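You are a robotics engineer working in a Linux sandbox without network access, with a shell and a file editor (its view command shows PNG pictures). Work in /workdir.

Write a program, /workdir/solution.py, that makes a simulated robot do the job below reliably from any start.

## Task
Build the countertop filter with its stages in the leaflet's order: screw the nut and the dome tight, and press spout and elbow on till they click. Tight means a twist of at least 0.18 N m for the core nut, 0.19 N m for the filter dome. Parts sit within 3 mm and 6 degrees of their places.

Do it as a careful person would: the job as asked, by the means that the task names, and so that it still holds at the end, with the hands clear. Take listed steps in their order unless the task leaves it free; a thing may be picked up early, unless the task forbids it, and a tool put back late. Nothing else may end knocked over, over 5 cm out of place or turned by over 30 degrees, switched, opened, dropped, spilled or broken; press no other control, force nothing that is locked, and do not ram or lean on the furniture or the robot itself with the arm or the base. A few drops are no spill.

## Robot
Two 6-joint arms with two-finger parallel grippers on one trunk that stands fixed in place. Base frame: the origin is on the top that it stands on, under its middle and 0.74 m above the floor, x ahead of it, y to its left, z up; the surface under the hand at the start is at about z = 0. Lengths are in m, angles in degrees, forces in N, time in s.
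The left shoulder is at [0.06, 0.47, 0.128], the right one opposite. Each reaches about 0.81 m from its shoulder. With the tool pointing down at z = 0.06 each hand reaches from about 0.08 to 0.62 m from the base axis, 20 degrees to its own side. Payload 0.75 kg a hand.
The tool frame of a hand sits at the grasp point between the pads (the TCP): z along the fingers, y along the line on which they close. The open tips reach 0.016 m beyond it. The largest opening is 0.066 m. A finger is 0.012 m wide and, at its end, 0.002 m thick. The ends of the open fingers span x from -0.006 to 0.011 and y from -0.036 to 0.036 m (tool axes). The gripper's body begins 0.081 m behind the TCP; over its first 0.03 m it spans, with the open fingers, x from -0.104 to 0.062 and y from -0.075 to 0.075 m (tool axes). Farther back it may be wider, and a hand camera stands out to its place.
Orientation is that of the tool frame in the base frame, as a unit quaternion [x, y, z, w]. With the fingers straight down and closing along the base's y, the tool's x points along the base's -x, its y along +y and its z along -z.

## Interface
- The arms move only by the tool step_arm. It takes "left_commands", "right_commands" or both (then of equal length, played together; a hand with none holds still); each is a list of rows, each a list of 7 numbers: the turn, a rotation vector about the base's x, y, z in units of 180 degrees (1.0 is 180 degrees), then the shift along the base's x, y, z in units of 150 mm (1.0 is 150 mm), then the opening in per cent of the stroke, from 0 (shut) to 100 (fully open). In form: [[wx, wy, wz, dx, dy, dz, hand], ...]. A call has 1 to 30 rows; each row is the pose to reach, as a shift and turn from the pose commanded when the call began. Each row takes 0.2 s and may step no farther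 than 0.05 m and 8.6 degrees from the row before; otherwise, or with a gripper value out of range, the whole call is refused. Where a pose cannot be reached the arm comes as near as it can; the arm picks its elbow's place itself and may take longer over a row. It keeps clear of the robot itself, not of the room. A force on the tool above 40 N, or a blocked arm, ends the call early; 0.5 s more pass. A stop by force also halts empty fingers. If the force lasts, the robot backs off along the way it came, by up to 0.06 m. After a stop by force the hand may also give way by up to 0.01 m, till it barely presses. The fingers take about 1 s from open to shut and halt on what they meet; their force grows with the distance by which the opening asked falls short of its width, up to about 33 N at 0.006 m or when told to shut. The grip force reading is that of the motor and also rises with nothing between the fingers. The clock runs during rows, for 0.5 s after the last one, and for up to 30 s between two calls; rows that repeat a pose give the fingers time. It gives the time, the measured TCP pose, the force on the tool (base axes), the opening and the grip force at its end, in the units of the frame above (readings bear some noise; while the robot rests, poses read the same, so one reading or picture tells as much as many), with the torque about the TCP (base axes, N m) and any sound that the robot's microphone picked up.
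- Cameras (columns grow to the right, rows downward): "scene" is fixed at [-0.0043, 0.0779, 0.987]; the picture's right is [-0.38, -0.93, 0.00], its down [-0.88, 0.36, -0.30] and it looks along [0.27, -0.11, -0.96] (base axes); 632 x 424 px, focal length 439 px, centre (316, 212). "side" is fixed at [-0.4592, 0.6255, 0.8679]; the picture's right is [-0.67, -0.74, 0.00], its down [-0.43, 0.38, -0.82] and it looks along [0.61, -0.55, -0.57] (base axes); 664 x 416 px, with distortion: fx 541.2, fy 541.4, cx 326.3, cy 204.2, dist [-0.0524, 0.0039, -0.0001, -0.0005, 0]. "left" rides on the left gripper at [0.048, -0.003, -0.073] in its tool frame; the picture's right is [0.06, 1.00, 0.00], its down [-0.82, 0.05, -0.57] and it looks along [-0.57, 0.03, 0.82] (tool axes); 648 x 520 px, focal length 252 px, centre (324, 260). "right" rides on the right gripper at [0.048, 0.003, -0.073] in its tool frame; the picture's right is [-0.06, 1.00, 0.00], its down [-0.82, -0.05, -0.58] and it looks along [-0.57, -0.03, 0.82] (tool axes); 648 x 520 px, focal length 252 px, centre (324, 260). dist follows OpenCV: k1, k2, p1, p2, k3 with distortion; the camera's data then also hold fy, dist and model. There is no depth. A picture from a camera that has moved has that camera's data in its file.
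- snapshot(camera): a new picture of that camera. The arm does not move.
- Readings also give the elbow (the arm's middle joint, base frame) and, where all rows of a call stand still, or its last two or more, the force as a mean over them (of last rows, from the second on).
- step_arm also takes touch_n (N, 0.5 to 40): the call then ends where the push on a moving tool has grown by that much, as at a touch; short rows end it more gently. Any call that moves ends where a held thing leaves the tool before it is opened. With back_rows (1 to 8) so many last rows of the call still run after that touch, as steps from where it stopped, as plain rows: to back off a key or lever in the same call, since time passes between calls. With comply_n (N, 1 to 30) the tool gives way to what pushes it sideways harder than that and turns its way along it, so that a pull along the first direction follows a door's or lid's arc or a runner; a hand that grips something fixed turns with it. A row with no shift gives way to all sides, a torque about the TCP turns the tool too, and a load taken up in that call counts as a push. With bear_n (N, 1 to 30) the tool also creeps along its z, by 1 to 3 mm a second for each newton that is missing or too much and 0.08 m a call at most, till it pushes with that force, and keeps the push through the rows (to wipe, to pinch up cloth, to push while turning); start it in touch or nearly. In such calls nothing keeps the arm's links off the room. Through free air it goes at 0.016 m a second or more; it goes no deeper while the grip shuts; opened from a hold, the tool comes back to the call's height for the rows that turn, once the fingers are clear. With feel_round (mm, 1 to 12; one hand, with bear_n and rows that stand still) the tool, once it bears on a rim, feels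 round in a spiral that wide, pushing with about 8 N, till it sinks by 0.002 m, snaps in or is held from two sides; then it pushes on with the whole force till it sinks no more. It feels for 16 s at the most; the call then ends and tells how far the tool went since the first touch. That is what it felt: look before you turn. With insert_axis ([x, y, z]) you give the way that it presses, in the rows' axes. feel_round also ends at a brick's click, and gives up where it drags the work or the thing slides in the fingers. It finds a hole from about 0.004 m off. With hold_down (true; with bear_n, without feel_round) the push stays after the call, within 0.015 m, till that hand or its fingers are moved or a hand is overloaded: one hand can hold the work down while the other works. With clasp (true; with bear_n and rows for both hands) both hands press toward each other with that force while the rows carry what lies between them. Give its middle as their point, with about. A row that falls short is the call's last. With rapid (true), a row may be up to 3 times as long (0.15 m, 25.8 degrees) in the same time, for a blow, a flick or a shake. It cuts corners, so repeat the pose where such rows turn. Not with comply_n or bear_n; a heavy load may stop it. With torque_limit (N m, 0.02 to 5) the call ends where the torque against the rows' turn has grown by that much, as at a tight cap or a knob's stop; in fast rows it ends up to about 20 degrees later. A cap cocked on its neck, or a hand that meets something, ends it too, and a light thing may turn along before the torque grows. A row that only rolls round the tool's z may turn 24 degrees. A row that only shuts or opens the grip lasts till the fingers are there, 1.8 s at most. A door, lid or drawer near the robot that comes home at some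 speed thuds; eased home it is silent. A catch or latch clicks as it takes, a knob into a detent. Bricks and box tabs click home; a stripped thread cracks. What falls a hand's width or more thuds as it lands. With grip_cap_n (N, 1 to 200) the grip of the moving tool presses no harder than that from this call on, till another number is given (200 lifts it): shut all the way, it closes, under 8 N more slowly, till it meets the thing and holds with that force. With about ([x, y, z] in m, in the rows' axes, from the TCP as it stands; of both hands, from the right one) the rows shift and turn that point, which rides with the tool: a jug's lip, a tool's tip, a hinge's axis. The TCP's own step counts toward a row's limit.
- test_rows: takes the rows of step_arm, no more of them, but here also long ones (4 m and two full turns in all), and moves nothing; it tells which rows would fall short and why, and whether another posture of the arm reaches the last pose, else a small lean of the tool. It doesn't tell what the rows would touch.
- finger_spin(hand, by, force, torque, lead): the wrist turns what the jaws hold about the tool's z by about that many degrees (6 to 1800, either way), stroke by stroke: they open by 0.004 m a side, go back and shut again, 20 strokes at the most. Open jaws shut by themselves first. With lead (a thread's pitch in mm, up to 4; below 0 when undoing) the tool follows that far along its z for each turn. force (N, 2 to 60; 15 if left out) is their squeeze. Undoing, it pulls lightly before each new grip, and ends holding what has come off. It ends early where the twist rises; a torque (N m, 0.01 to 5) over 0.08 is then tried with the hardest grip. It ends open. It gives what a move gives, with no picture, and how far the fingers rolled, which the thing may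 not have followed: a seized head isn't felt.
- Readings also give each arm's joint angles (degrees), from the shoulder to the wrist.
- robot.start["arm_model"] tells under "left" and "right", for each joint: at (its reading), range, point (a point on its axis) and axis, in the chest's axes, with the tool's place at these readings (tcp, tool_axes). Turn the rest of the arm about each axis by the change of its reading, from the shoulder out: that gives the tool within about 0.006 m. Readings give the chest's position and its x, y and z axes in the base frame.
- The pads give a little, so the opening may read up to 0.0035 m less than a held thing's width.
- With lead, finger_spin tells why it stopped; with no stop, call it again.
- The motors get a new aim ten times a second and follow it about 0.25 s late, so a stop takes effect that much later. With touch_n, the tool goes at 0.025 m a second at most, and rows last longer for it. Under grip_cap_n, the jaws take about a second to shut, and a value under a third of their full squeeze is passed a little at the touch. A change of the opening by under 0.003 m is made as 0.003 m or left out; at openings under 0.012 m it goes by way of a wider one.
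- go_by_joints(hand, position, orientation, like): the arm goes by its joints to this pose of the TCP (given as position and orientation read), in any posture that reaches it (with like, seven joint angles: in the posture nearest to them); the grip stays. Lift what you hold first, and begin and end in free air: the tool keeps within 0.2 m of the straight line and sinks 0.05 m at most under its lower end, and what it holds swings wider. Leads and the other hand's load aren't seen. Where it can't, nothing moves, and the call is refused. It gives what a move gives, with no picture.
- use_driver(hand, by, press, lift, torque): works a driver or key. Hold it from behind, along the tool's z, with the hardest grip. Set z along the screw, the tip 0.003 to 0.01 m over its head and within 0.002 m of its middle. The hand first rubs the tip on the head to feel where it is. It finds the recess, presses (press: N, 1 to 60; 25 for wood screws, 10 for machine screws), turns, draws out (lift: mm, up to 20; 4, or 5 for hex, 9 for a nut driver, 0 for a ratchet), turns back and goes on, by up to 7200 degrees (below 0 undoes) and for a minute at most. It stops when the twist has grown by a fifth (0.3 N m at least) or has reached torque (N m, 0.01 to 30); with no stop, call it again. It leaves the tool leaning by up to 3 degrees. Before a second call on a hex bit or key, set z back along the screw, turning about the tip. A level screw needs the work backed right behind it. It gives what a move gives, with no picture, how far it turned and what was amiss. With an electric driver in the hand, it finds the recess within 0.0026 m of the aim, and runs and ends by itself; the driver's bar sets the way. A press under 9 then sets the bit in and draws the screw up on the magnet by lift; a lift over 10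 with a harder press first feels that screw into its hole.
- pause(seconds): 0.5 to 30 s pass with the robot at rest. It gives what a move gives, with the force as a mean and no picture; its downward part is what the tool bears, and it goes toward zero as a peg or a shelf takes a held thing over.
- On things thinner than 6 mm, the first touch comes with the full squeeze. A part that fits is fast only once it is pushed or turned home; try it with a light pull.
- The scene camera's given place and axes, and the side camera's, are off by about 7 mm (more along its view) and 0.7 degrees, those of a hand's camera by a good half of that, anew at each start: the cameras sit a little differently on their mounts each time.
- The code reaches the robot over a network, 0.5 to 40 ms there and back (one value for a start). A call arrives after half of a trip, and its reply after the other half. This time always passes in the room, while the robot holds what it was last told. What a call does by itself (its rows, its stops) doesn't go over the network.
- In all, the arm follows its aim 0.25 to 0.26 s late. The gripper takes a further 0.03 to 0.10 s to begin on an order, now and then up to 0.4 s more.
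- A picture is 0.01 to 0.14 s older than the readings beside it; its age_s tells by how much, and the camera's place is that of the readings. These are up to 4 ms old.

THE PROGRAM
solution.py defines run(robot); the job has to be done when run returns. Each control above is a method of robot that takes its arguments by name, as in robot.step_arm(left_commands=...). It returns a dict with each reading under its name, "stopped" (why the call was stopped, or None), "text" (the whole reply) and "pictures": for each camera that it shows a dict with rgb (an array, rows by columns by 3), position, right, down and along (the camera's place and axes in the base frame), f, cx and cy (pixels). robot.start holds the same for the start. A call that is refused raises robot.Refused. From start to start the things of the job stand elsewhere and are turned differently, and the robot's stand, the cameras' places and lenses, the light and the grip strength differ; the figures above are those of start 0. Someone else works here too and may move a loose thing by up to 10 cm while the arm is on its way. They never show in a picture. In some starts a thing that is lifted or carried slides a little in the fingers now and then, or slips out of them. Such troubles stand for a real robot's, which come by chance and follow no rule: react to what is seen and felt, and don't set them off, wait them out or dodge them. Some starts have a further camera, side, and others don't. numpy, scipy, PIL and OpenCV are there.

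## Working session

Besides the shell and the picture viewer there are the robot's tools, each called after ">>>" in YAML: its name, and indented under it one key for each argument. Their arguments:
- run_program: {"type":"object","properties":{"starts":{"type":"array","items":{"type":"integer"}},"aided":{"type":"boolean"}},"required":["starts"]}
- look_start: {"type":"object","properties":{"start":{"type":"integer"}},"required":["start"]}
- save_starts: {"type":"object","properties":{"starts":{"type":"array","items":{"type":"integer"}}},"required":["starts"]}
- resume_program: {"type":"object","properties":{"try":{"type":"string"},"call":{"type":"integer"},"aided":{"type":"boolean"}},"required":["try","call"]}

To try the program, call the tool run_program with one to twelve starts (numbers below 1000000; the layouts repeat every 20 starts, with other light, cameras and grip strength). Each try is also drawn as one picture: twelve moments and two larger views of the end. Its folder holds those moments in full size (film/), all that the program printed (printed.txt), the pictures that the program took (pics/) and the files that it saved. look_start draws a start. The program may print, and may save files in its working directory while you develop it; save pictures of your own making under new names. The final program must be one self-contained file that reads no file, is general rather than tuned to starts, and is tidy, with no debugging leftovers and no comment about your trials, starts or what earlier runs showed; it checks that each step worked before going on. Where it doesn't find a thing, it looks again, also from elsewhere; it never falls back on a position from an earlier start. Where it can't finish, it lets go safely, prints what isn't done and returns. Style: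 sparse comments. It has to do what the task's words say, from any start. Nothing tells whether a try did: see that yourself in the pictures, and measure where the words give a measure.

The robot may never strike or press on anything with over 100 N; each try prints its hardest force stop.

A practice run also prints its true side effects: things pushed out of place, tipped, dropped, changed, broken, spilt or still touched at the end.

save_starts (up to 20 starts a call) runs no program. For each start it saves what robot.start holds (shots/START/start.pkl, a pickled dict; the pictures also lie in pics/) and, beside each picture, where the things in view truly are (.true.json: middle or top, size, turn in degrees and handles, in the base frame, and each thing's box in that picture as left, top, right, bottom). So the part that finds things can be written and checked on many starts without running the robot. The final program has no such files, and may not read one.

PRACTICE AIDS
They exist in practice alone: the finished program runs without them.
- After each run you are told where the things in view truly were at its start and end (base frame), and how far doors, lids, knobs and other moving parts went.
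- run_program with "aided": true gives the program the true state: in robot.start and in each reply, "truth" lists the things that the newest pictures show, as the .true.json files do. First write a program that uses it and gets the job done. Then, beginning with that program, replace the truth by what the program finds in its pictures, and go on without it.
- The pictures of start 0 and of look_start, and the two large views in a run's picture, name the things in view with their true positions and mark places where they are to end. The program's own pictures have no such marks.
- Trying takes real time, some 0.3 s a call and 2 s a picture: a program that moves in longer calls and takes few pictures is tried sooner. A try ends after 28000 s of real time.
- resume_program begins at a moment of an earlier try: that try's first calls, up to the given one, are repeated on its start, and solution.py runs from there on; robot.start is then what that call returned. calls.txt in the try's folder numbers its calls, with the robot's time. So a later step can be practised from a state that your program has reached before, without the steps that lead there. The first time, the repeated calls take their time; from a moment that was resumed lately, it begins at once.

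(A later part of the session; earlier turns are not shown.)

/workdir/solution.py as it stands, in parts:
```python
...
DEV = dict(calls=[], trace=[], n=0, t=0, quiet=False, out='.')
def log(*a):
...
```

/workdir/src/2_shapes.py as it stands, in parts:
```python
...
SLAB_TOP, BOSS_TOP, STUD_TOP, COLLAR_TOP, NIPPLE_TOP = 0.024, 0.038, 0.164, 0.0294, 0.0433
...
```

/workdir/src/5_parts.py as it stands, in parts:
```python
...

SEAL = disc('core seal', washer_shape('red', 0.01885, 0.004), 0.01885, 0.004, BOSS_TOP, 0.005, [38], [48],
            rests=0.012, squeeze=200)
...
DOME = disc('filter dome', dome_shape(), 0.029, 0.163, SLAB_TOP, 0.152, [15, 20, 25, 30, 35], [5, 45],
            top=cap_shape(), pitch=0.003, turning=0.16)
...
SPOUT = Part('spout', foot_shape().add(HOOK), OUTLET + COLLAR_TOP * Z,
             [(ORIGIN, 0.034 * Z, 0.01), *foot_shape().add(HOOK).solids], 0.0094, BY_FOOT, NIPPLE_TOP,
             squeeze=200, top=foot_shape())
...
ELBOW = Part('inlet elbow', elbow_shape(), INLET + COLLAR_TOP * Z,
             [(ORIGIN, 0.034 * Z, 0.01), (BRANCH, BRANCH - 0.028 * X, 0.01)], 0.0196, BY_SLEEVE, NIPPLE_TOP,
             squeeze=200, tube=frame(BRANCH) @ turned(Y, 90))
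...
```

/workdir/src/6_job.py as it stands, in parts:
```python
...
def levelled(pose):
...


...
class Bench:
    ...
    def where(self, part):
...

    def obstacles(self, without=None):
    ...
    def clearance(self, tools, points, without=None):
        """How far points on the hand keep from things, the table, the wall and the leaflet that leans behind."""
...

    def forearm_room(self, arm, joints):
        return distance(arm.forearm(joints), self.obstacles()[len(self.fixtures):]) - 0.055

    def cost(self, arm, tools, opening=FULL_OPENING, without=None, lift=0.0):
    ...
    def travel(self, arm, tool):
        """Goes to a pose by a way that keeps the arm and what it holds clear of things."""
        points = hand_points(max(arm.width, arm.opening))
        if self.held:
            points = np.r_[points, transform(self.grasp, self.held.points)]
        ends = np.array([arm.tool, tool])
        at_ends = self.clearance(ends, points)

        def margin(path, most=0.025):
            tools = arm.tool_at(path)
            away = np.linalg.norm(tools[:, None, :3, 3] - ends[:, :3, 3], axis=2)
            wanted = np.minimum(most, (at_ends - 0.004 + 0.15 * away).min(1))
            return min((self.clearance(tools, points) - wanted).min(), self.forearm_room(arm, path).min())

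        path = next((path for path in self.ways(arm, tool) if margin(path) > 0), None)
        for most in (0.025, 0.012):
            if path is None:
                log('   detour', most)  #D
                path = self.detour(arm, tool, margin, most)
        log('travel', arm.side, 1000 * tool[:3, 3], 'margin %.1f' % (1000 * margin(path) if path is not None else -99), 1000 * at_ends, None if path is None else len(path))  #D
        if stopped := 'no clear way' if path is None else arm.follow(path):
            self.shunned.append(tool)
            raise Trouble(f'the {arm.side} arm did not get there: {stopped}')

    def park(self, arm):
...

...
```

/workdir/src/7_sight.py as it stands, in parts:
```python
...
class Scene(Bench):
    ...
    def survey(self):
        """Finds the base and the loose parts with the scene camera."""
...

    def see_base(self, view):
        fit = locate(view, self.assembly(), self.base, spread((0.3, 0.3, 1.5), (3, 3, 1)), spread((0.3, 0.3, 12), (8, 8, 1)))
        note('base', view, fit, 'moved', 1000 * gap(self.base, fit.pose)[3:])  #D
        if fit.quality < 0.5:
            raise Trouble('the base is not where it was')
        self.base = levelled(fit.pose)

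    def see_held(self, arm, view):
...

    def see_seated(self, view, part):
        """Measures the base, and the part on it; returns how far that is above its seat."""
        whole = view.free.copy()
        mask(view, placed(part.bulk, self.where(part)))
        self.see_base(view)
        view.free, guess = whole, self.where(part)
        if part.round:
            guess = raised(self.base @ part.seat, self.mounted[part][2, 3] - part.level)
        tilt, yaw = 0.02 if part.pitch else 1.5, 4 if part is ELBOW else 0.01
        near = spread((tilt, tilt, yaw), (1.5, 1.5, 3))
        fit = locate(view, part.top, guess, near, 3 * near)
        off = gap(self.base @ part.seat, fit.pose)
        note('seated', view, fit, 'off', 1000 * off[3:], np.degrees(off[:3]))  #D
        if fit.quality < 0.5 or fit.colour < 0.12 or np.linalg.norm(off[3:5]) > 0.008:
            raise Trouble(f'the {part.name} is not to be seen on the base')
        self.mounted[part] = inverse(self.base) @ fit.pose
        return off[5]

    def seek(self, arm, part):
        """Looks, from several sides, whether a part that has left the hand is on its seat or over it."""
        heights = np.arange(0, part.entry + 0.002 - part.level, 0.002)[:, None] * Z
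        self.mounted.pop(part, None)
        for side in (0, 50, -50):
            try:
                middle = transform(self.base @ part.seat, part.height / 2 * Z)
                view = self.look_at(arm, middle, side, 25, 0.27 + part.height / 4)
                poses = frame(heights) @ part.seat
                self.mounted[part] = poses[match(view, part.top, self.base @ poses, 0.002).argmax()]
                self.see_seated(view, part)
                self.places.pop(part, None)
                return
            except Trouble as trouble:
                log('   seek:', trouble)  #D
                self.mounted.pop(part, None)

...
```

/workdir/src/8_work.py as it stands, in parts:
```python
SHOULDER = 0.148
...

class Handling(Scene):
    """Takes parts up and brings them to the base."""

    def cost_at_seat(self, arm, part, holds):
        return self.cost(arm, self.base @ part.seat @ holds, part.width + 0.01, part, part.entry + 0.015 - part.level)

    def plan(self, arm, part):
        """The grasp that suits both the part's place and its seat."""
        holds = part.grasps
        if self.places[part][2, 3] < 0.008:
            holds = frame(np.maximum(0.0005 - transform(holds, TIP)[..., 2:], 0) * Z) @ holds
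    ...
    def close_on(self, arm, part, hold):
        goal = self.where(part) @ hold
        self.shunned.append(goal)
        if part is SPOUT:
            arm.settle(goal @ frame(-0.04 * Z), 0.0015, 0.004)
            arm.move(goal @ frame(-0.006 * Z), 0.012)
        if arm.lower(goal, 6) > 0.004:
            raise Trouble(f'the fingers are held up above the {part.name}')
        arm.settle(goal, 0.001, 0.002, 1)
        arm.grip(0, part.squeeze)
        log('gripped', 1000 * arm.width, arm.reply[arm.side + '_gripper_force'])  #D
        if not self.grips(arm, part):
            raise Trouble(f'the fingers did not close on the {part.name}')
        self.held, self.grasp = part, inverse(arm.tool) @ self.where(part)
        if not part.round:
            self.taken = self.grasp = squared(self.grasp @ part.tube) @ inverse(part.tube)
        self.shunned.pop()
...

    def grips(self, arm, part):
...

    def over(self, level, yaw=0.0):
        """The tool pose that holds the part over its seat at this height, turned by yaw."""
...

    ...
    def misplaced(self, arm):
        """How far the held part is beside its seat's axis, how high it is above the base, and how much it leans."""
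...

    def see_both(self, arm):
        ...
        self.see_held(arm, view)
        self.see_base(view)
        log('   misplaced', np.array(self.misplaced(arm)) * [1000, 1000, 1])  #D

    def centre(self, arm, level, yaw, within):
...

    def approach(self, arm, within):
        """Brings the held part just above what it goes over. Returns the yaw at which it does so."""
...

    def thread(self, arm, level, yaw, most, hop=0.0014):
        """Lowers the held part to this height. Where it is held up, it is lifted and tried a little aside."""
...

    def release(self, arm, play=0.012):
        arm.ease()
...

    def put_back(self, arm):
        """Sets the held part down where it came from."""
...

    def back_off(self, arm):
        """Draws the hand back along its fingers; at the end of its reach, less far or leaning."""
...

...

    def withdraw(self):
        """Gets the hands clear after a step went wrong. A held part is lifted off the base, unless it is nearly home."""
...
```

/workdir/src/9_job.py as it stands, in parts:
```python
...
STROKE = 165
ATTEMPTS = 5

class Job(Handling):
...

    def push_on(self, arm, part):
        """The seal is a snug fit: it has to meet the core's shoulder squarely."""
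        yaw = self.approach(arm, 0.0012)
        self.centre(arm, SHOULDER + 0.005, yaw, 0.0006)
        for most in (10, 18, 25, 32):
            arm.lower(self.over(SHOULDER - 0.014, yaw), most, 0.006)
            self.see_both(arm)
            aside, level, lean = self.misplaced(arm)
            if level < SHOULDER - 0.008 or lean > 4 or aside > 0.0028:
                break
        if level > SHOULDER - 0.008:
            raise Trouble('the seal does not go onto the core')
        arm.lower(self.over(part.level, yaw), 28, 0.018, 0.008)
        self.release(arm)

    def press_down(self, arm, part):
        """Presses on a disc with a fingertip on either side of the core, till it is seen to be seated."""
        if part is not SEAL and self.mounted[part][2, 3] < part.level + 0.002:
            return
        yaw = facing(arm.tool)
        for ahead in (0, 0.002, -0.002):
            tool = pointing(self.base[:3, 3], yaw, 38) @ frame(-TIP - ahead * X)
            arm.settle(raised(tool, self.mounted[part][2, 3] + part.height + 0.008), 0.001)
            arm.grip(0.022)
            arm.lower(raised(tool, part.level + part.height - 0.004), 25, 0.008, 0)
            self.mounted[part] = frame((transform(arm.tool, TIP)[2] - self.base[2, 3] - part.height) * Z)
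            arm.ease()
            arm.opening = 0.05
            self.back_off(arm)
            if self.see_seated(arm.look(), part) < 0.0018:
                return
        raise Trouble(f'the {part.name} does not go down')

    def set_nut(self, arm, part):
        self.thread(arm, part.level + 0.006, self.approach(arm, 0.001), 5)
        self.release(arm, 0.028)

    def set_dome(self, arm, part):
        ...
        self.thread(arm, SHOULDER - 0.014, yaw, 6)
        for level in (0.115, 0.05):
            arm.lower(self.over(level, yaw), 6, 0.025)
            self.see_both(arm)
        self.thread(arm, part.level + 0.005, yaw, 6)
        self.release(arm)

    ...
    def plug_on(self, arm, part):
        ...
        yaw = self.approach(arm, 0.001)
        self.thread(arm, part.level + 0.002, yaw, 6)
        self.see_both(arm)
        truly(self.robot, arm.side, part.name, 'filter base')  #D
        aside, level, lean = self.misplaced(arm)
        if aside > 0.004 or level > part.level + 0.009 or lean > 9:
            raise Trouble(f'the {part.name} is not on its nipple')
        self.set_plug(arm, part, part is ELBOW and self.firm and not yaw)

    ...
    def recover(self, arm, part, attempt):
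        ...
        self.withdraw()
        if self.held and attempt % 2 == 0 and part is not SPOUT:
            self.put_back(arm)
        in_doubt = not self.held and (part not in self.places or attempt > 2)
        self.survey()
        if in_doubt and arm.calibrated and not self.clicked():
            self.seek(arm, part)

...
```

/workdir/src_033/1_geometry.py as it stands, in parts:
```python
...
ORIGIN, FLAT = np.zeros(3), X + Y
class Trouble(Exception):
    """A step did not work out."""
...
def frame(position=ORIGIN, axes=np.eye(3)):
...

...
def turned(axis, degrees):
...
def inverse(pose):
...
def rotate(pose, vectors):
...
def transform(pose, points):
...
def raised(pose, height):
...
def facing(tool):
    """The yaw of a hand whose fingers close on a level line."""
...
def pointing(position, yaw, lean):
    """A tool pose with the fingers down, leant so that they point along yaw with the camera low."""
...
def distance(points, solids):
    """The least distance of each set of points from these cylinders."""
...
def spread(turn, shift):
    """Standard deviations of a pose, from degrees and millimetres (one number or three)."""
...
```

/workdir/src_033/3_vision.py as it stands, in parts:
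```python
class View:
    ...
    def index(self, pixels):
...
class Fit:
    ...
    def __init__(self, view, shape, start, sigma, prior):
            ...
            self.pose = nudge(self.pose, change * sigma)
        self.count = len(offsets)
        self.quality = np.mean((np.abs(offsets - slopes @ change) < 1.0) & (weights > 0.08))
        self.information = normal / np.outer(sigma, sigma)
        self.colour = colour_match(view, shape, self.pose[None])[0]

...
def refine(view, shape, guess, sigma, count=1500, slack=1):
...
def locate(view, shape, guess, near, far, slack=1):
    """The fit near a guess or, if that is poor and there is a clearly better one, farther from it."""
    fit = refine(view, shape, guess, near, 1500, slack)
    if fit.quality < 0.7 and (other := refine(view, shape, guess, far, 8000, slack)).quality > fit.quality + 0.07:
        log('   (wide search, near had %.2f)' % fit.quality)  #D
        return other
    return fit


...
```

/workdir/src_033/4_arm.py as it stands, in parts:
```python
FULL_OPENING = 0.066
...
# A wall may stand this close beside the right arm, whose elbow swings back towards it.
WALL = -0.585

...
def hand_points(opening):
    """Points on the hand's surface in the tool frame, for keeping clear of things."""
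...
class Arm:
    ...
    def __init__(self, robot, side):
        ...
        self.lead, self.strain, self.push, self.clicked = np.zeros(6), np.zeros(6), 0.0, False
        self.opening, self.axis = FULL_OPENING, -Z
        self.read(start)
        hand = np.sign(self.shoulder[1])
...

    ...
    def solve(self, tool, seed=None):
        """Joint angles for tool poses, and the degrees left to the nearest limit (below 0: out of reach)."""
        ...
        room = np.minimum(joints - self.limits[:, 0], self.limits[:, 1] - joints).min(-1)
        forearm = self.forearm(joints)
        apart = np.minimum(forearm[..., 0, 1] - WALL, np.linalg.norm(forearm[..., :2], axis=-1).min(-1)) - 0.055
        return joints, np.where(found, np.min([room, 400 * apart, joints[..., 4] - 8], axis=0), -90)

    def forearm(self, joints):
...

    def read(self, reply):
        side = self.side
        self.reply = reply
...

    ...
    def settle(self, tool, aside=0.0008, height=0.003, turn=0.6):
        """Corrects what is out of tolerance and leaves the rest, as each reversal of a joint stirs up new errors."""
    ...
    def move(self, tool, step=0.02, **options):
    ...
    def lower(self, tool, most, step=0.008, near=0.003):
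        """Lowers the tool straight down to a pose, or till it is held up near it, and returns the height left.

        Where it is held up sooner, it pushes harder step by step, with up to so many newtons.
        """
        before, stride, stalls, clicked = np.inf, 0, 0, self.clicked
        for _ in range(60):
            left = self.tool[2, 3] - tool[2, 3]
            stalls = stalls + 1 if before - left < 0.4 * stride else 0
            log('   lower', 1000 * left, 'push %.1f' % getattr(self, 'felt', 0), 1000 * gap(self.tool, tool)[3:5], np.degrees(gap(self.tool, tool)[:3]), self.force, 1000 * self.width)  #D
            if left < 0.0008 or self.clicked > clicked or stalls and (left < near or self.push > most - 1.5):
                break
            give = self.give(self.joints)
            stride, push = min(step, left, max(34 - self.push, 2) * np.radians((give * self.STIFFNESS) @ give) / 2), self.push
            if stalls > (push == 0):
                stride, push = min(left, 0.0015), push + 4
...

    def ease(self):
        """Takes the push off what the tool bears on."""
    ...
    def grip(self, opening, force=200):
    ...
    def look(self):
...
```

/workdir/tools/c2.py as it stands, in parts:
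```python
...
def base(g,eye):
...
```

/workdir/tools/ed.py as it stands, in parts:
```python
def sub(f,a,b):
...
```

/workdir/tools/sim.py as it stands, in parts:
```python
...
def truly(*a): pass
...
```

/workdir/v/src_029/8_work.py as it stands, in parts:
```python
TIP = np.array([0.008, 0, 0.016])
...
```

```bash
cd /workdir; rm -rf src_034; cp -r src src_034; cat > /tmp/e.py <<'E'
exec(open('/workdir/tools/ed.py').read())
# --- vision
sub(3,"""        self.count = len(offsets)
        self.quality = np.mean((np.abs(offsets - slopes @ change) < 1.0) & (weights > 0.08))
""","""        self.count = max(len(offsets), 40)
        self.quality = np.sum((np.abs(offsets - slopes @ change) < 1.0) & (weights > 0.08)) / self.count
""")
sub(3,"""    if fit.quality < 0.7 and (other := refine(view, shape, guess, far, 8000, slack)).quality > fit.quality + 0.07:
        log('   (wide search, near had %.2f)' % fit.quality)  #D
        return other
    return fit
""","""    if fit.quality < 0.7:
        other = refine(view, shape, guess, far, 8000, slack)
        if other.quality > max(fit.quality + 0.1, 0.7 * (fit.quality > 0.45)):
            log('   (wide search, near had %.2f)' % fit.quality)  #D
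            return other
    return fit
""")
# --- arm
sub(4,"WALL = -0.585","WALL = -0.56")
sub(4,"""        forearm = self.forearm(joints)
        apart = np.minimum(forearm[..., 0, 1] - WALL, np.linalg.norm(forearm[..., :2], axis=-1).min(-1)) - 0.055
        return joints, np.where(found, np.min([room, 400 * apart, joints[..., 4] - 8], axis=0), -90)
""","""        return joints, np.where(found, np.min([room, 400 * self.elbow_room(joints), joints[..., 4] - 8], axis=0), -90)
""")
sub(4,"""    def read(self, reply):
""","""    def elbow_room(self, joints):
        \"\"\"How far the arm keeps from the wall and the trunk.\"\"\"
        forearm = self.forearm(joints)
        return np.minimum(forearm[..., 0, 1] - WALL, np.linalg.norm(forearm[..., :2], axis=-1).min(-1)) - 0.055

    def read(self, reply):
""")
sub(4,"""        Where it is held up sooner, it pushes harder step by step, with up to so many newtons.
        \"\"\"
        before, stride, stalls, clicked = np.inf, 0, 0, self.clicked
""","""        Where it is held up sooner, it pushes harder step by step, with up to so many newtons.
        It also stops at a click, and where the fingers slip.
        \"\"\"
        before, stride, stalls, clicked, width = np.inf, 0, 0, self.clicked, self.width
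""")
sub(4,"""            if left < 0.0008 or self.clicked > clicked or stalls and (left < near or self.push > most - 1.5):
                break
            give = self.give(self.joints)
            stride, push = min(step, left, max(34 - self.push, 2) * np.radians((give * self.STIFFNESS) @ give) / 2), self.push
""","""            if not stalls:
                self.touch = self.tool
            stuck = stalls and (left < near or self.push > most - 1.5)
            if left < 0.0008 or stuck or self.clicked > clicked or self.width < width - 0.001:
                break
            give, push = self.give(self.joints), self.push
            spare = max(min(most + 4, 34) - push, 2) if push else 34
            stride = min(step, left, spare * np.radians((give * self.STIFFNESS) @ give) / 2)
""")
sub(4,"""        self.opening, self.axis = FULL_OPENING, -Z
""","""        self.opening, self.axis, self.touch = FULL_OPENING, -Z, None
""")
# --- parts
sub(5,"0.01885, 0.004, BOSS_TOP, 0.005, [38], [48],","0.01885, 0.004, BOSS_TOP, 0.0035, [38], [48],")
# --- bench
sub(6,"""        return distance(arm.forearm(joints), self.obstacles()[len(self.fixtures):]) - 0.055
""","""        things = distance(arm.forearm(joints), self.obstacles()[len(self.fixtures):]) - 0.055
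        return np.minimum(things, arm.elbow_room(joints) + 0.005)
""")
sub(6,"""        at_ends = self.clearance(ends, points)
""","""        at_ends, cramped = self.clearance(ends, points), min(self.forearm_room(arm, arm.joints) - 0.002, 0)
""")
sub(6,"self.forearm_room(arm, path).min())","self.forearm_room(arm, path).min() - cramped)")
# --- scene
sub(7,"""    def see_base(self, view):
""","""    def see_base(self, view, level=0.0):
        \"\"\"Measures the base, so that its axis is truest at this height.\"\"\"
""")
sub(7,"""        if fit.quality < 0.5:
            raise Trouble('the base is not where it was')
        self.base = levelled(fit.pose)
""","""        if fit.quality < 0.42:
            raise Trouble('the base is not where it was')
        self.base = raised(levelled(fit.pose @ frame(level * Z)), -level)
""")
sub(7,"""    def see_seated(self, view, part):
""","""    def see_seated(self, view, part, least=0.5):
""")
sub(7,"""        tilt, yaw = 0.02 if part.pitch else 1.5, 4 if part is ELBOW else 0.01
        near = spread((tilt, tilt, yaw), (1.5, 1.5, 3))
        fit = locate(view, part.top, guess, near, 3 * near)
""","""        tilt, yaw = 0.02 if part.pitch else 5 if part is SEAL else 1.5, 4 if part is ELBOW else 0.01
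        if part is SPOUT:
            fit, least = refine(view, part.top, guess, spread((1.5, 1.5, 0.01), (0.7, 0.7, 1.2))), least - 0.1
        else:
            near = spread((tilt, tilt, yaw), (1.5, 1.5, 3))
            fit = locate(view, part.top, guess, near, 3 * near)
""")
sub(7,"""        if fit.quality < 0.5 or fit.colour < 0.12 or np.linalg.norm(off[3:5]) > 0.008:
""","""        if fit.quality < least or fit.colour < 0.12 or np.linalg.norm(off[3:5]) > 0.008 or off[5] < -0.006:
""")
sub(7,"""                self.see_seated(view, part)
                self.places.pop""","""                self.see_seated(view, part, 0.6)
                self.places.pop""")
# --- handling
sub(8,"""

class Handling(Scene):""","""
# Where a seat may truly be, about the place at which it is seen.
SPOTS = 0.0005 * np.mgrid[-7:8, -7:8, 0:1].reshape(3, -1).T


def bell(offsets, width):
    return np.exp(-0.5 * (offsets ** 2).sum(-1) / width ** 2)


class Handling(Scene):""")
sub(8,"""        arm.grip(0, part.squeeze)
        log('gripped'""","""        arm.grip(0, part.squeeze)
        if part is SPOUT and arm.width > part.width + 0.003:
            arm.grip(part.width + 0.02)
            arm.move(raised(arm.tool, 0.003), 0.002)
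            arm.grip(0, part.squeeze)
        log('gripped'""")
sub(8,"""        self.see_base(view)
        log('   misplaced'""","""        self.see_base(view, self.misplaced(arm)[1])
        log('   misplaced'""")
s=open('/workdir/src/8_work.py').read()
a=s.index("    def thread(self"); b=s.index("    def release(self")
s=s[:a]+'''    def thread(self, arm, level, yaw, most, near=0.0035):
        """Lowers the held part to this height. Where it is held up, it is lifted and tried at the likeliest spot left."""
        part = self.held
        odds, shift = bell(SPOTS, 0.0007 + 0.005 * part.height), ORIGIN
        for tries in range(7):
            if (left := arm.lower(frame(shift) @ self.over(level, yaw), most + tries / 2, 0.004, near)) < near:
                self.base = frame(shift) @ self.base
                return
            missed = ((arm.touch @ self.grasp)[:3, 3] - transform(self.base, part.seat[:3, 3])) * FLAT
            odds *= 1 - 0.9 * bell(SPOTS - missed, 0.0008)
            shift = SPOTS[(bell(SPOTS[:, None] - SPOTS, 0.001) @ odds).argmax()]
            log('   missed', 1000 * missed[:2], 'next', 1000 * shift[:2])  #D
            arm.ease()
            arm.move(raised(arm.tool, 0.006), 0.003)
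            if part is not DOME:  # The stages behind its glass would mislead the camera.
                self.see_both(arm)
            arm.settle(frame(shift) @ self.over(level + left + 0.006, yaw), 0.0008, 0.002)
        raise Trouble(f'the {part.name} is held up above its seat')

'''+s[b:]
a=s.index("    def put_back(self"); b=s.index("    def back_off(self")
s=s[:a]+'''    def put_back(self, arm, insist=False):
        """Sets the held part down where it came from, unless the pin there keeps it from standing."""
        part, tool = self.held, self.taken_from @ inverse(self.grasp)
        self.travel(arm, raised(tool, 0.04))
        for _ in range(5):
            arm.settle(raised(tool, 0.032 if part is SPOUT else 0.022))
            down = arm.lower(raised(tool, -0.001), 4, 0.005) < 0.005
            arm.ease()
            if down:
                break
        if not (down or insist):
            return arm.move(raised(tool, 0.04), 0.01)
        self.held, self.places[part] = None, self.taken_from
        arm.grip(min(part.width + 0.02, FULL_OPENING))
        self.back_off(arm)

'''+s[b:]
a=s.index("    def withdraw(self")
s=s[:a]+'''    def lift_off(self, arm):
        """Lifts a part well clear of the base. One that is nearly home, or would lift the base too, is left on it."""
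        part, (aside, level, _) = self.held, self.misplaced(arm)
        if aside < 0.004 and level < (SHOULDER - 0.004 if part is SEAL else part.level + 0.007):
            self.release(arm, 0.02)
            self.back_off(arm)
        elif aside < 0.03 and level < part.entry + 0.03:
            tools = raised(arm.tool, part.entry - level + np.array([0.04, 0.03, 0.02, 0.012])[:, None])
            arm.move(tools[np.argmax(arm.solve(tools, arm.joints)[1] > 0)], 0.01)

    def withdraw(self):
        """Gets the hands clear after a step went wrong."""
        for arm in self.arms.values():
            arm.ease()
            if self.held and self.grips(arm, self.held):
                self.lift_off(arm)
                continue
            if self.held and arm.opening == 0:
                if self.misplaced(arm)[0] < 0.01:
                    self.mounted[self.held] = self.held.seat
                self.held = None
            if self.clearance(arm.tool, hand_points(arm.width)) < 0.02:
                arm.grip(min(max(arm.width + 0.012, 0.03), FULL_OPENING))
                self.back_off(arm)
'''
open('/workdir/src/8_work.py','w').write(s)
# --- job
s=open('/workdir/src/9_job.py').read()
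a=s.index("    def push_on(self"); b=s.index("    def set_nut(self")
s=s[:a]+'''    def push_on(self, arm, part):
        """The seal is a snug fit. It tips in the fingers if it is pushed before it has entered."""
        yaw = self.approach(arm, 0.0012)
        self.centre(arm, SHOULDER + 0.006, yaw, 0.001)
        self.thread(arm, SHOULDER - 0.003, yaw, 3.5, 0.0016)
        if arm.lower(self.over(SHOULDER - 0.014, yaw), 17, 0.006) < 0.003 and not DEV.get('early'):  #D
            arm.lower(self.over(part.level, yaw), 19, 0.018, 0.011)  #D
        if False:  #D
          if arm.lower(self.over(SHOULDER - 0.014, yaw), 17, 0.006) < 0.003:
            arm.lower(self.over(part.level, yaw), 19, 0.018, 0.011)
        self.release(arm)
        self.back_off(arm)
        self.see_seated(arm.look(), part)

    def press_down(self, arm, part):
        """Presses on a disc with a fingertip on either side of the core, towards its high side, till it is seated."""
        yaw = facing(arm.tool)
        ahead = rotate(turned(Z, yaw), X)
        for tries in range(7):
            level, lean = self.mounted[part][2, 3], self.where(part)[:3, 2] @ ahead
            if level < part.level + 0.002:
                return
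            if tries == 6:
                raise Trouble(f'the {part.name} does not go down')
            tool = pointing(self.base[:3, 3] - np.clip(0.02 * lean, -0.003, 0.003) * ahead, yaw, 38) @ frame(-TIP)
            log('   press', 1000 * level, 'lean %.1f' % np.degrees(lean))  #D
            arm.settle(raised(tool, level + part.height + 0.011), 0.001)
            arm.grip(0.022)
            arm.lower(raised(tool, part.level + part.height - 0.004), 22 + 2 * tries, 0.012, 0)
            self.mounted[part] = frame((transform(arm.tool, TIP)[2] - self.base[2, 3] - part.height) * Z)
            arm.ease()
            arm.opening = 0.05
            self.back_off(arm)
            self.see_seated(arm.look(), part)

'''+s[b:]
open('/workdir/src/9_job.py','w').write(s)
sub(9,"""        for level in (0.115, 0.05):
            arm.lower(self.over(level, yaw), 6, 0.025)
            self.see_both(arm)
""","""        arm.lower(self.over(BOSS_TOP + 0.008, yaw), 5, 0.016)
""")
sub(9,"""        self.thread(arm, part.level + 0.002, yaw, 6)
        self.see_both(arm)
        truly(self.robot, arm.side, part.name, 'filter base')  #D
        aside, level, lean = self.misplaced(arm)
        if aside > 0.004 or level > part.level + 0.009 or lean > 9:
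            raise Trouble(f'the {part.name} is not on its nipple')
""","""        self.thread(arm, part.level + 0.002, yaw, 4)
        grasp = self.grasp
        self.see_both(arm)
        truly(self.robot, arm.side, part.name, 'filter base')  #D
        _, level, lean = self.misplaced(arm)
        if level > part.level + 0.009 or lean > 18:
            raise Trouble(f'the {part.name} is not on its nipple')
        self.grasp = grasp
""")
sub(9,"""        if self.held and attempt % 2 == 0 and part is not SPOUT:
            self.put_back(arm)
        in_doubt = not self.held and (part not in self.places or attempt > 2)
        self.survey()
        if in_doubt and arm.calibrated and not self.clicked():
""","""        if self.held and attempt == 3 and part is not SPOUT:
            self.put_back(arm)
        self.survey()
        in_doubt = not self.held and (part in self.mounted or attempt > 2)
        if in_doubt and arm.calibrated and not self.clicked():
""")
sub(9,"""                        self.put_back(arm)
                    self.park(arm)""","""                        self.put_back(arm, insist=True)
                    self.park(arm)""")
sub(9,"ATTEMPTS = 5","ATTEMPTS = 6")
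E
python3 /tmp/e.py; cat tools/build.py; grep -n "early" -B2 -A6 src/9_job.py | head -20
```

```text
import sys,glob,re
final='final' in sys.argv; extra=[a for a in sys.argv[1:] if a.endswith('.py')]
files=sorted(glob.glob('/workdir/src/[1-9]_*.py'))
txt=''.join(open(f).read() for f in files)
if final:
    txt=''.join(l for l in txt.splitlines(True) if not l.rstrip().endswith('#D'))
else:
    txt+=open('/workdir/src/0_dev.txt').read()+''.join('\n\n'+open(f).read() for f in extra)
    txt+='''
_run = run
def run(robot):
    t0 = time.process_time()
    try: _run(Recorder(robot))
    finally:
        pickle.dump(DEV['trace'], open('trace.pkl', 'wb')); log('cpu', time.process_time() - t0)
'''
open('/workdir/solution.py','w').write(txt); compile(txt,'solution.py','exec'); print(len(txt.splitlines()),'lines')
22-        self.centre(arm, SHOULDER + 0.006, yaw, 0.001)
23-        self.thread(arm, SHOULDER - 0.003, yaw, 3.5, 0.0016)
24:        if arm.lower(self.over(SHOULDER - 0.014, yaw), 17, 0.006) < 0.003 and not DEV.get('early'):  #D
25-            arm.lower(self.over(part.level, yaw), 19, 0.018, 0.011)  #D
26-        if False:  #D
27-          if arm.lower(self.over(SHOULDER - 0.014, yaw), 17, 0.006) < 0.003:
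28-            arm.lower(self.over(part.level, yaw), 19, 0.018, 0.011)
29-        self.release(arm)
30-        self.back_off(arm)
```

```bash
cd /workdir; ls; wc -l src/*; cat src/1_*.py src/2_*.py
```

```text
exp
pics
runs
shots
solution.py
src
src_030
src_031
src_033
src_034
start0
tools
v
   68 src/0_dev.txt
  115 src/1_geometry.py
  194 src/2_shapes.py
  214 src/3_vision.py
  301 src/4_arm.py
   96 src/5_parts.py
  158 src/6_job.py
  226 src/7_sight.py
  228 src/8_work.py
  235 src/9_job.py
 1835 total
"""Builds the countertop filter: seal, five stages, plate, nut, dome, spout and inlet elbow.

Poses are 4 x 4 matrices in the base frame. Lengths are in m, angles in degrees.
"""
import itertools

import cv2
import numpy as np
from scipy.optimize import least_squares
from scipy.spatial.transform import Rotation

X, Y, Z = np.eye(3)
ORIGIN, FLAT = np.zeros(3), X + Y


class Trouble(Exception):
    """A step did not work out."""


def unit(v):
    return v / (np.linalg.norm(v, axis=-1, keepdims=True) + 1e-12)


def frame(position=ORIGIN, axes=np.eye(3)):
    position, axes = np.asarray(position, float), np.asarray(axes, float)
    pose = np.zeros(np.broadcast_shapes(position.shape[:-1], axes.shape[:-2]) + (4, 4))
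    pose[..., :3, :3], pose[..., :3, 3], pose[..., 3, 3] = axes, position, 1
    return pose


def rotation(vector):
    vector = np.asarray(vector, float)
    matrices = Rotation.from_rotvec(vector.reshape(-1, 3)).as_matrix()
    return matrices.reshape(vector.shape[:-1] + (3, 3))


def turned(axis, degrees):
    return frame(ORIGIN, rotation(np.radians(degrees)[..., None] * axis))


def inverse(pose):
    return np.linalg.inv(pose)


def rotate(pose, vectors):
    return vectors @ np.swapaxes(pose[..., :3, :3], -1, -2)


def transform(pose, points):
    return rotate(pose, points) + (pose[..., None, :3, 3] if np.ndim(points) > 1 else pose[..., :3, 3])


def nudge(pose, change):
    """Turns a pose about its own origin by change[:3] (radians) and shifts it by change[3:]."""
    change = np.asarray(change, float)
    return frame(pose[..., :3, 3] + change[..., 3:], rotation(change[..., :3]) @ pose[..., :3, :3])


def gap(a, b):
    """The change that nudges pose a onto pose b."""
    turn = b[..., :3, :3] @ np.swapaxes(a[..., :3, :3], -1, -2)
    vector = Rotation.from_matrix(turn.reshape(-1, 3, 3)).as_rotvec().reshape(turn.shape[:-1])
    return np.concatenate([vector, b[..., :3, 3] - a[..., :3, 3]], -1)


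def raised(pose, height):
    return frame(height * Z) @ pose


def heading(vector):
    return np.degrees(np.arctan2(vector[..., 1], vector[..., 0]))


def facing(tool):
    """The yaw of a hand whose fingers close on a level line."""
    return heading(tool[..., :, 1]) - 90


def angle(a, b):
    return np.degrees(np.arccos(np.clip((unit(a) * unit(b)).sum(-1), -1, 1)))


def wrap(degrees):
    return (degrees + 180) % 360 - 180


def upright(position, yaw=0.0):
    return frame(position) @ turned(Z, yaw)


def pointing(position, yaw, lean):
    """A tool pose with the fingers down, leant so that they point along yaw with the camera low."""
    return upright(position, yaw) @ turned(Y, 180.0 - np.asarray(lean))


def placed(solids, pose):
    return [(*transform(pose, np.array([a, b])), radius) for a, b, radius in solids]


def distance(points, solids):
    """The least distance of each set of points from these cylinders."""
    least = np.full(points.shape[:-2], np.inf)
    for a, b, radius in solids:
        axis, length = unit(b - a), np.linalg.norm(b - a)
        along = (points - a) @ axis
        aside = np.sqrt(np.maximum(((points - a) ** 2).sum(-1) - along ** 2, 0)) - radius
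        beyond = np.abs(along - length / 2) - length / 2
        apart = np.hypot(np.maximum(aside, 0), np.maximum(beyond, 0)) + np.minimum(np.maximum(aside, beyond), 0)
        least = np.minimum(least, apart.min(-1))
    return least


def spread(turn, shift):
    """Standard deviations of a pose, from degrees and millimetres (one number or three)."""
    return np.r_[np.radians(turn) * np.ones(3), np.asarray(shift) / 1000 * np.ones(3)]


# Colours as log(R/G), log(B/G), log(G), each with its tolerance.
COLOURS = {
    'red': ((0.87, -0.03, 4.5), (0.22, 0.1, 0.6)),
    'white': ((-0.02, -0.01, 5.5), (0.07, 0.08, 0.35)),
    'gold': ((0.15, -0.56, 5.2), (0.09, 0.16, 0.5)),
    'black': ((-0.06, 0.04, 4.25), (0.08, 0.09, 0.4)),
    'pink': ((0.33, -0.03, 4.95), (0.1, 0.08, 0.5)),
    'green': ((-0.35, -0.24, 5.2), (0.11, 0.1, 0.45)),
    'grey': ((-0.08, 0.05, 4.9), (0.07, 0.08, 0.4)),
    'slate': ((-0.17, 0.05, 4.25), (0.1, 0.08, 0.45)),
    'yellow': ((0.14, -1.1, 5.1), (0.12, 0.3, 0.6)),
    'blue': ((-0.55, 0.6, 4.4), (0.28, 0.25, 0.8)),
    'orange': ((0.7, -0.75, 4.6), (0.22, 0.25, 0.6)),
}


def spokes(axis, count):
    first = unit(np.cross(axis, Y if abs(axis[1]) < 0.9 else X))
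    a = np.linspace(0, 2 * np.pi, count, endpoint=False)[:, None]
    return np.cos(a) * first + np.sin(a) * np.cross(axis, first)


class Shape:
    """What a thing looks like: edges, coloured spots, and cylinders that hide what is behind.

    An edge sample shows while both of its normals face the camera. With a radius, it stands for
    the outline of a round bar along its tangent. The true edges may be off by the roughness.
    """

    def __init__(self, roughness=0.0):
        self.roughness = roughness
        self.edges = np.zeros((0, 13))
        self.spots = {}
        self.solids = []

    def edge(self, points, tangents, radius=0.0, normal=ORIGIN, other=ORIGIN):
        columns = np.broadcast_arrays(points, tangents, normal, other)
        self.edges = np.r_[self.edges, np.c_[np.hstack(columns), np.full(len(points), radius)]]

    def rim(self, centre, radius, count, face=1, wall=0):
        """A level circle, seen from above (or below) and, with wall, only its near or far half."""
        out = spokes(Z, count)
        self.edge(centre + radius * out, np.cross(Z, out), 0.0, face * Z, wall * out)
        return self

    def bar(self, points, radius):
        tangents = unit(np.gradient(points, axis=0))
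        self.edge(points, tangents, radius)
        self.edge(points, -tangents, radius)
        return self

    def paint(self, colour, points, normals):
        spots = np.hstack(np.broadcast_arrays(points, normals))
        self.spots[colour] = np.r_[self.spots.get(colour, np.zeros((0, 6))), spots]

    def lathe(self, profile, count):
        """The outline of a body that is round about z, from its profile: (radius, height) going up."""
        profile = np.array([(0, profile[0][1]), *profile, (0, profile[-1][1])])
        normals, out = unit(np.diff(profile, axis=0))[:, ::-1] * [1, -1], spokes(Z, count)
        faces = [radial * out + axial * Z for radial, axial in normals]
        for (radius, height), below, above in zip(profile[1:], faces, faces[1:]):
            for sign in (1, -1):
                self.edge(radius * out + height * Z, np.cross(Z, out), 0.0, sign * below, -sign * above)
        radius, widest = profile[:, 0].max(), profile[profile[:, 0] == profile[:, 0].max(), 1]
        a, b = widest.min() * Z, widest.max() * Z
        if (along := round(count * (b - a)[2] / radius / 6)) > 1:
            self.bar(np.linspace(a, b, along + 2)[1:-1], radius)
        return self

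    def fill(self, colour, low, high, radius):
        """Makes a cylinder about z solid and paints it."""
        self.paint(colour, high * Z + 0.65 * radius * spokes(Z, 10), Z)
        self.paint(colour, low * Z + 0.65 * radius * spokes(Z, 10), -Z)
        if high - low > 0.4 * radius:
            self.paint(colour, (low + high) / 2 * Z + radius * spokes(Z, 8), spokes(Z, 8))
        self.solids.append((low * Z, high * Z, radius))
        return self

    def add(self, other, pose=np.eye(4)):
        e = other.edges
        turned_columns = [rotate(pose, e[:, k:k + 3]) for k in (3, 6, 9)]
        self.edges = np.r_[self.edges, np.hstack([transform(pose, e[:, :3]), *turned_columns, e[:, 12:]])]
        for colour, spots in other.spots.items():
            self.paint(colour, transform(pose, spots[:, :3]), rotate(pose, spots[:, 3:]))
        self.solids += [(*transform(pose, np.array([a, b])), r) for a, b, r in other.solids]
        return self


def washer_shape(colour, radius, height):
    chamfer, hole = 0.0005, 0.0064
    inner = radius - chamfer
    shape = Shape().lathe([(inner, 0), (radius, chamfer), (radius, height - chamfer), (inner, height)], 48)
    shape.rim(height * Z, inner, 24, wall=1).rim(height * Z, hole, 24).rim(ORIGIN, hole, 12, -1)
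    return shape.fill(colour, 0, height, inner)


def stage_shape(colour):
    shape = Shape().rim(0.0199 * Z, 0.0216, 48).rim(0.0199 * Z, 0.00635, 24).rim(ORIGIN, 0.0216, 42, -1)
    for height in (0, 0.0025, 0.0175):
        shape.rim(height * Z, 0.02195, 36, wall=1)
    return shape.bar(np.linspace(0.005 * Z, 0.015 * Z, 4), 0.0216).fill(colour, 0, 0.0199, 0.0216)


def nut_shape():
    shape = Shape().rim(0.014 * Z, 0.01385, 48).rim(0.014 * Z, 0.0041, 24).rim(0.0042 * Z, 0.01385, 36, wall=1)
    return shape.fill('yellow', 0, 0.014, 0.0135)


SLAB_TOP, BOSS_TOP, STUD_TOP, COLLAR_TOP, NIPPLE_TOP = 0.024, 0.038, 0.164, 0.0294, 0.0433
OUTLET, INLET = np.array([0.062, -0.02, 0]), np.array([-0.062, 0.02, 0])


def base_shape():
    shape, fillet, corner = Shape(), 0.0026, 0.0257
    centres = np.array([[1, 1, 0], [-1, 1, 0], [-1, -1, 0], [1, -1, 0]]) * [0.085 - corner, 0.06 - corner, 0]
    for k, centre in enumerate(centres):
        side = np.linspace(centre, centres[(k + 1) % 4], 14 if k % 2 else 24)
        a = np.radians(90 * k + np.r_[np.linspace(10, 80, 6), np.full(len(side), 90)])
        out = np.c_[np.cos(a), np.sin(a), 0 * a]
        points = np.r_[np.tile(centre, (6, 1)), side] + (corner - fillet) * out
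        shape.edge(points + (SLAB_TOP - fillet) * Z, np.cross(Z, out), fillet, Z, -out)
        shape.edge(points + (0.0022 + fillet) * Z, np.cross(Z, out), fillet, Z, out)
        shape.paint('white', np.array([centre, centre * [0.4, 1.3, 1]]) + SLAB_TOP * Z, Z)
    shape.rim(0.0366 * Z, 0.025, 30)
    shape.rim(SLAB_TOP * Z, 0.025, 30, wall=1)
    shape.bar(np.linspace(0.06 * Z, 0.144 * Z, 16), 0.0058)
    shape.bar(np.linspace(0.151 * Z, 0.161 * Z, 6), 0.0037)
    shape.rim(STUD_TOP * Z, 0.0032, 14, wall=-1)
    shape.solids += [(SLAB_TOP * Z, 0.0366 * Z, 0.025), (BOSS_TOP * Z, 0.147 * Z, 0.0058)]
    for port, colour in ((OUTLET, 'blue'), (INLET, 'orange')):
        shape.rim(port + COLLAR_TOP * Z, 0.0104, 20, wall=-1)
        shape.rim(port + SLAB_TOP * Z, 0.0104, 20, wall=1)
        shape.rim(port + NIPPLE_TOP * Z, 0.0026, 10)
        shape.paint(colour, port + COLLAR_TOP * Z + 0.0075 * spokes(Z, 6), Z)
    return shape


def dome_shape():
    shape = Shape(0.0004).lathe([(0.029, 0), (0.029, 0.0175)], 42).rim(0.0175 * Z, 0.0253, 36)
    shape.paint('blue', 0.009 * Z + 0.029 * spokes(Z, 16), spokes(Z, 16))
    shape.lathe([(0.0289, 0.1448), (0.0289, 0.1592), (0.0254, 0.163)], 42).fill('blue', 0.1448, 0.163, 0.0254)
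    return shape.bar(np.linspace(0.03 * Z, 0.135 * Z, 12), 0.0289)


def cap_shape():
    """The top of the dome, which shows more clearly than its glass."""
    shape = Shape(0.0004).rim(0.1608 * Z, 0.0283, 48).rim(0.1448 * Z, 0.0283, 48, wall=1)
    return shape.fill('blue', 0.1448, 0.1608, 0.0254)


def hook_shape():
    """The top of the spout, which reaches along -y."""
    a = np.radians(np.linspace(0, 180, 24))[:, None]
    bend = 0.1106 * Z + 0.0282 * (np.sin(a) * Z + (np.cos(a) - 1) * Y)
    line = np.r_[bend, np.linspace(bend[-1], bend[-1] * Y + 0.097 * Z, 4)[1:]]
    shape, joints = Shape().bar(line, 0.0046), line[[1, 5, 9, 13, 17, 21, -1]]
    shape.solids = [(a, b, 0.0047) for a, b in zip(joints, joints[1:])]
    return shape


def stem_shape(height):
    """The top of the spout's sleeve, and its tube up to this height."""
    shape = Shape().rim(0.0323 * Z, 0.0097, 36, wall=1).rim(0.0344 * Z, 0.008, 20, wall=1)
    shape.solids = [(0.0344 * Z, height * Z, 0.0047)]
    return shape.bar(np.arange(0.038, height, 0.004)[:, None] * Z, 0.0046)


def foot_shape():
    """The spout below its hook. The blue band shows more truly than the chrome."""
    shape = stem_shape(0.113).rim(0.0027 * Z, 0.00995, 48, wall=1).rim(0.012 * Z, 0.00995, 48, wall=1)
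    shape.paint('blue', 0.0075 * Z + 0.01 * spokes(Z, 12), spokes(Z, 12))
    return shape.bar(np.linspace(0.004 * Z, 0.011 * Z, 6), 0.00995)


def socket_shape(height):
    """The tray's socket, with the spout in it up to this height."""
    shape = stem_shape(height).lathe([(0.014, 0), (0.014, 0.0275)], 36)
    shape.solids.append((ORIGIN, 0.0275 * Z, 0.014))
    shape.paint('slate', 0.013 * Z + 0.014 * spokes(Z, 12), spokes(Z, 12))
    return shape


def elbow_shape():
    """The branch points along -x."""
    shape = Shape().lathe([(0.0076, 0), (0.00975, 0.0032), (0.00975, 0.0324), (0.0078, 0.0345)], 30)
    shape.rim(0.0345 * Z, 0.0078, 16, wall=1).fill('orange', 0, 0.034, 0.009)
    branch = Shape().rim(0.0278 * Z, 0.0047, 14).bar(np.linspace(0.011 * Z, 0.023 * Z, 7), 0.00935)
    for length, radius in ((0.02525, 0.00935), (0.0278, 0.0074)):
        branch.rim(length * Z, radius, 24, 0, 1).rim(length * Z, radius, 24, 1, -1)
        branch.solids.append((ORIGIN, length * Z, radius))
    branch.paint('orange', 0.017 * Z + 0.00935 * spokes(Z, 12), spokes(Z, 12))
    return shape.add(branch, frame(0.0242 * Z) @ turned(Y, -90))
```

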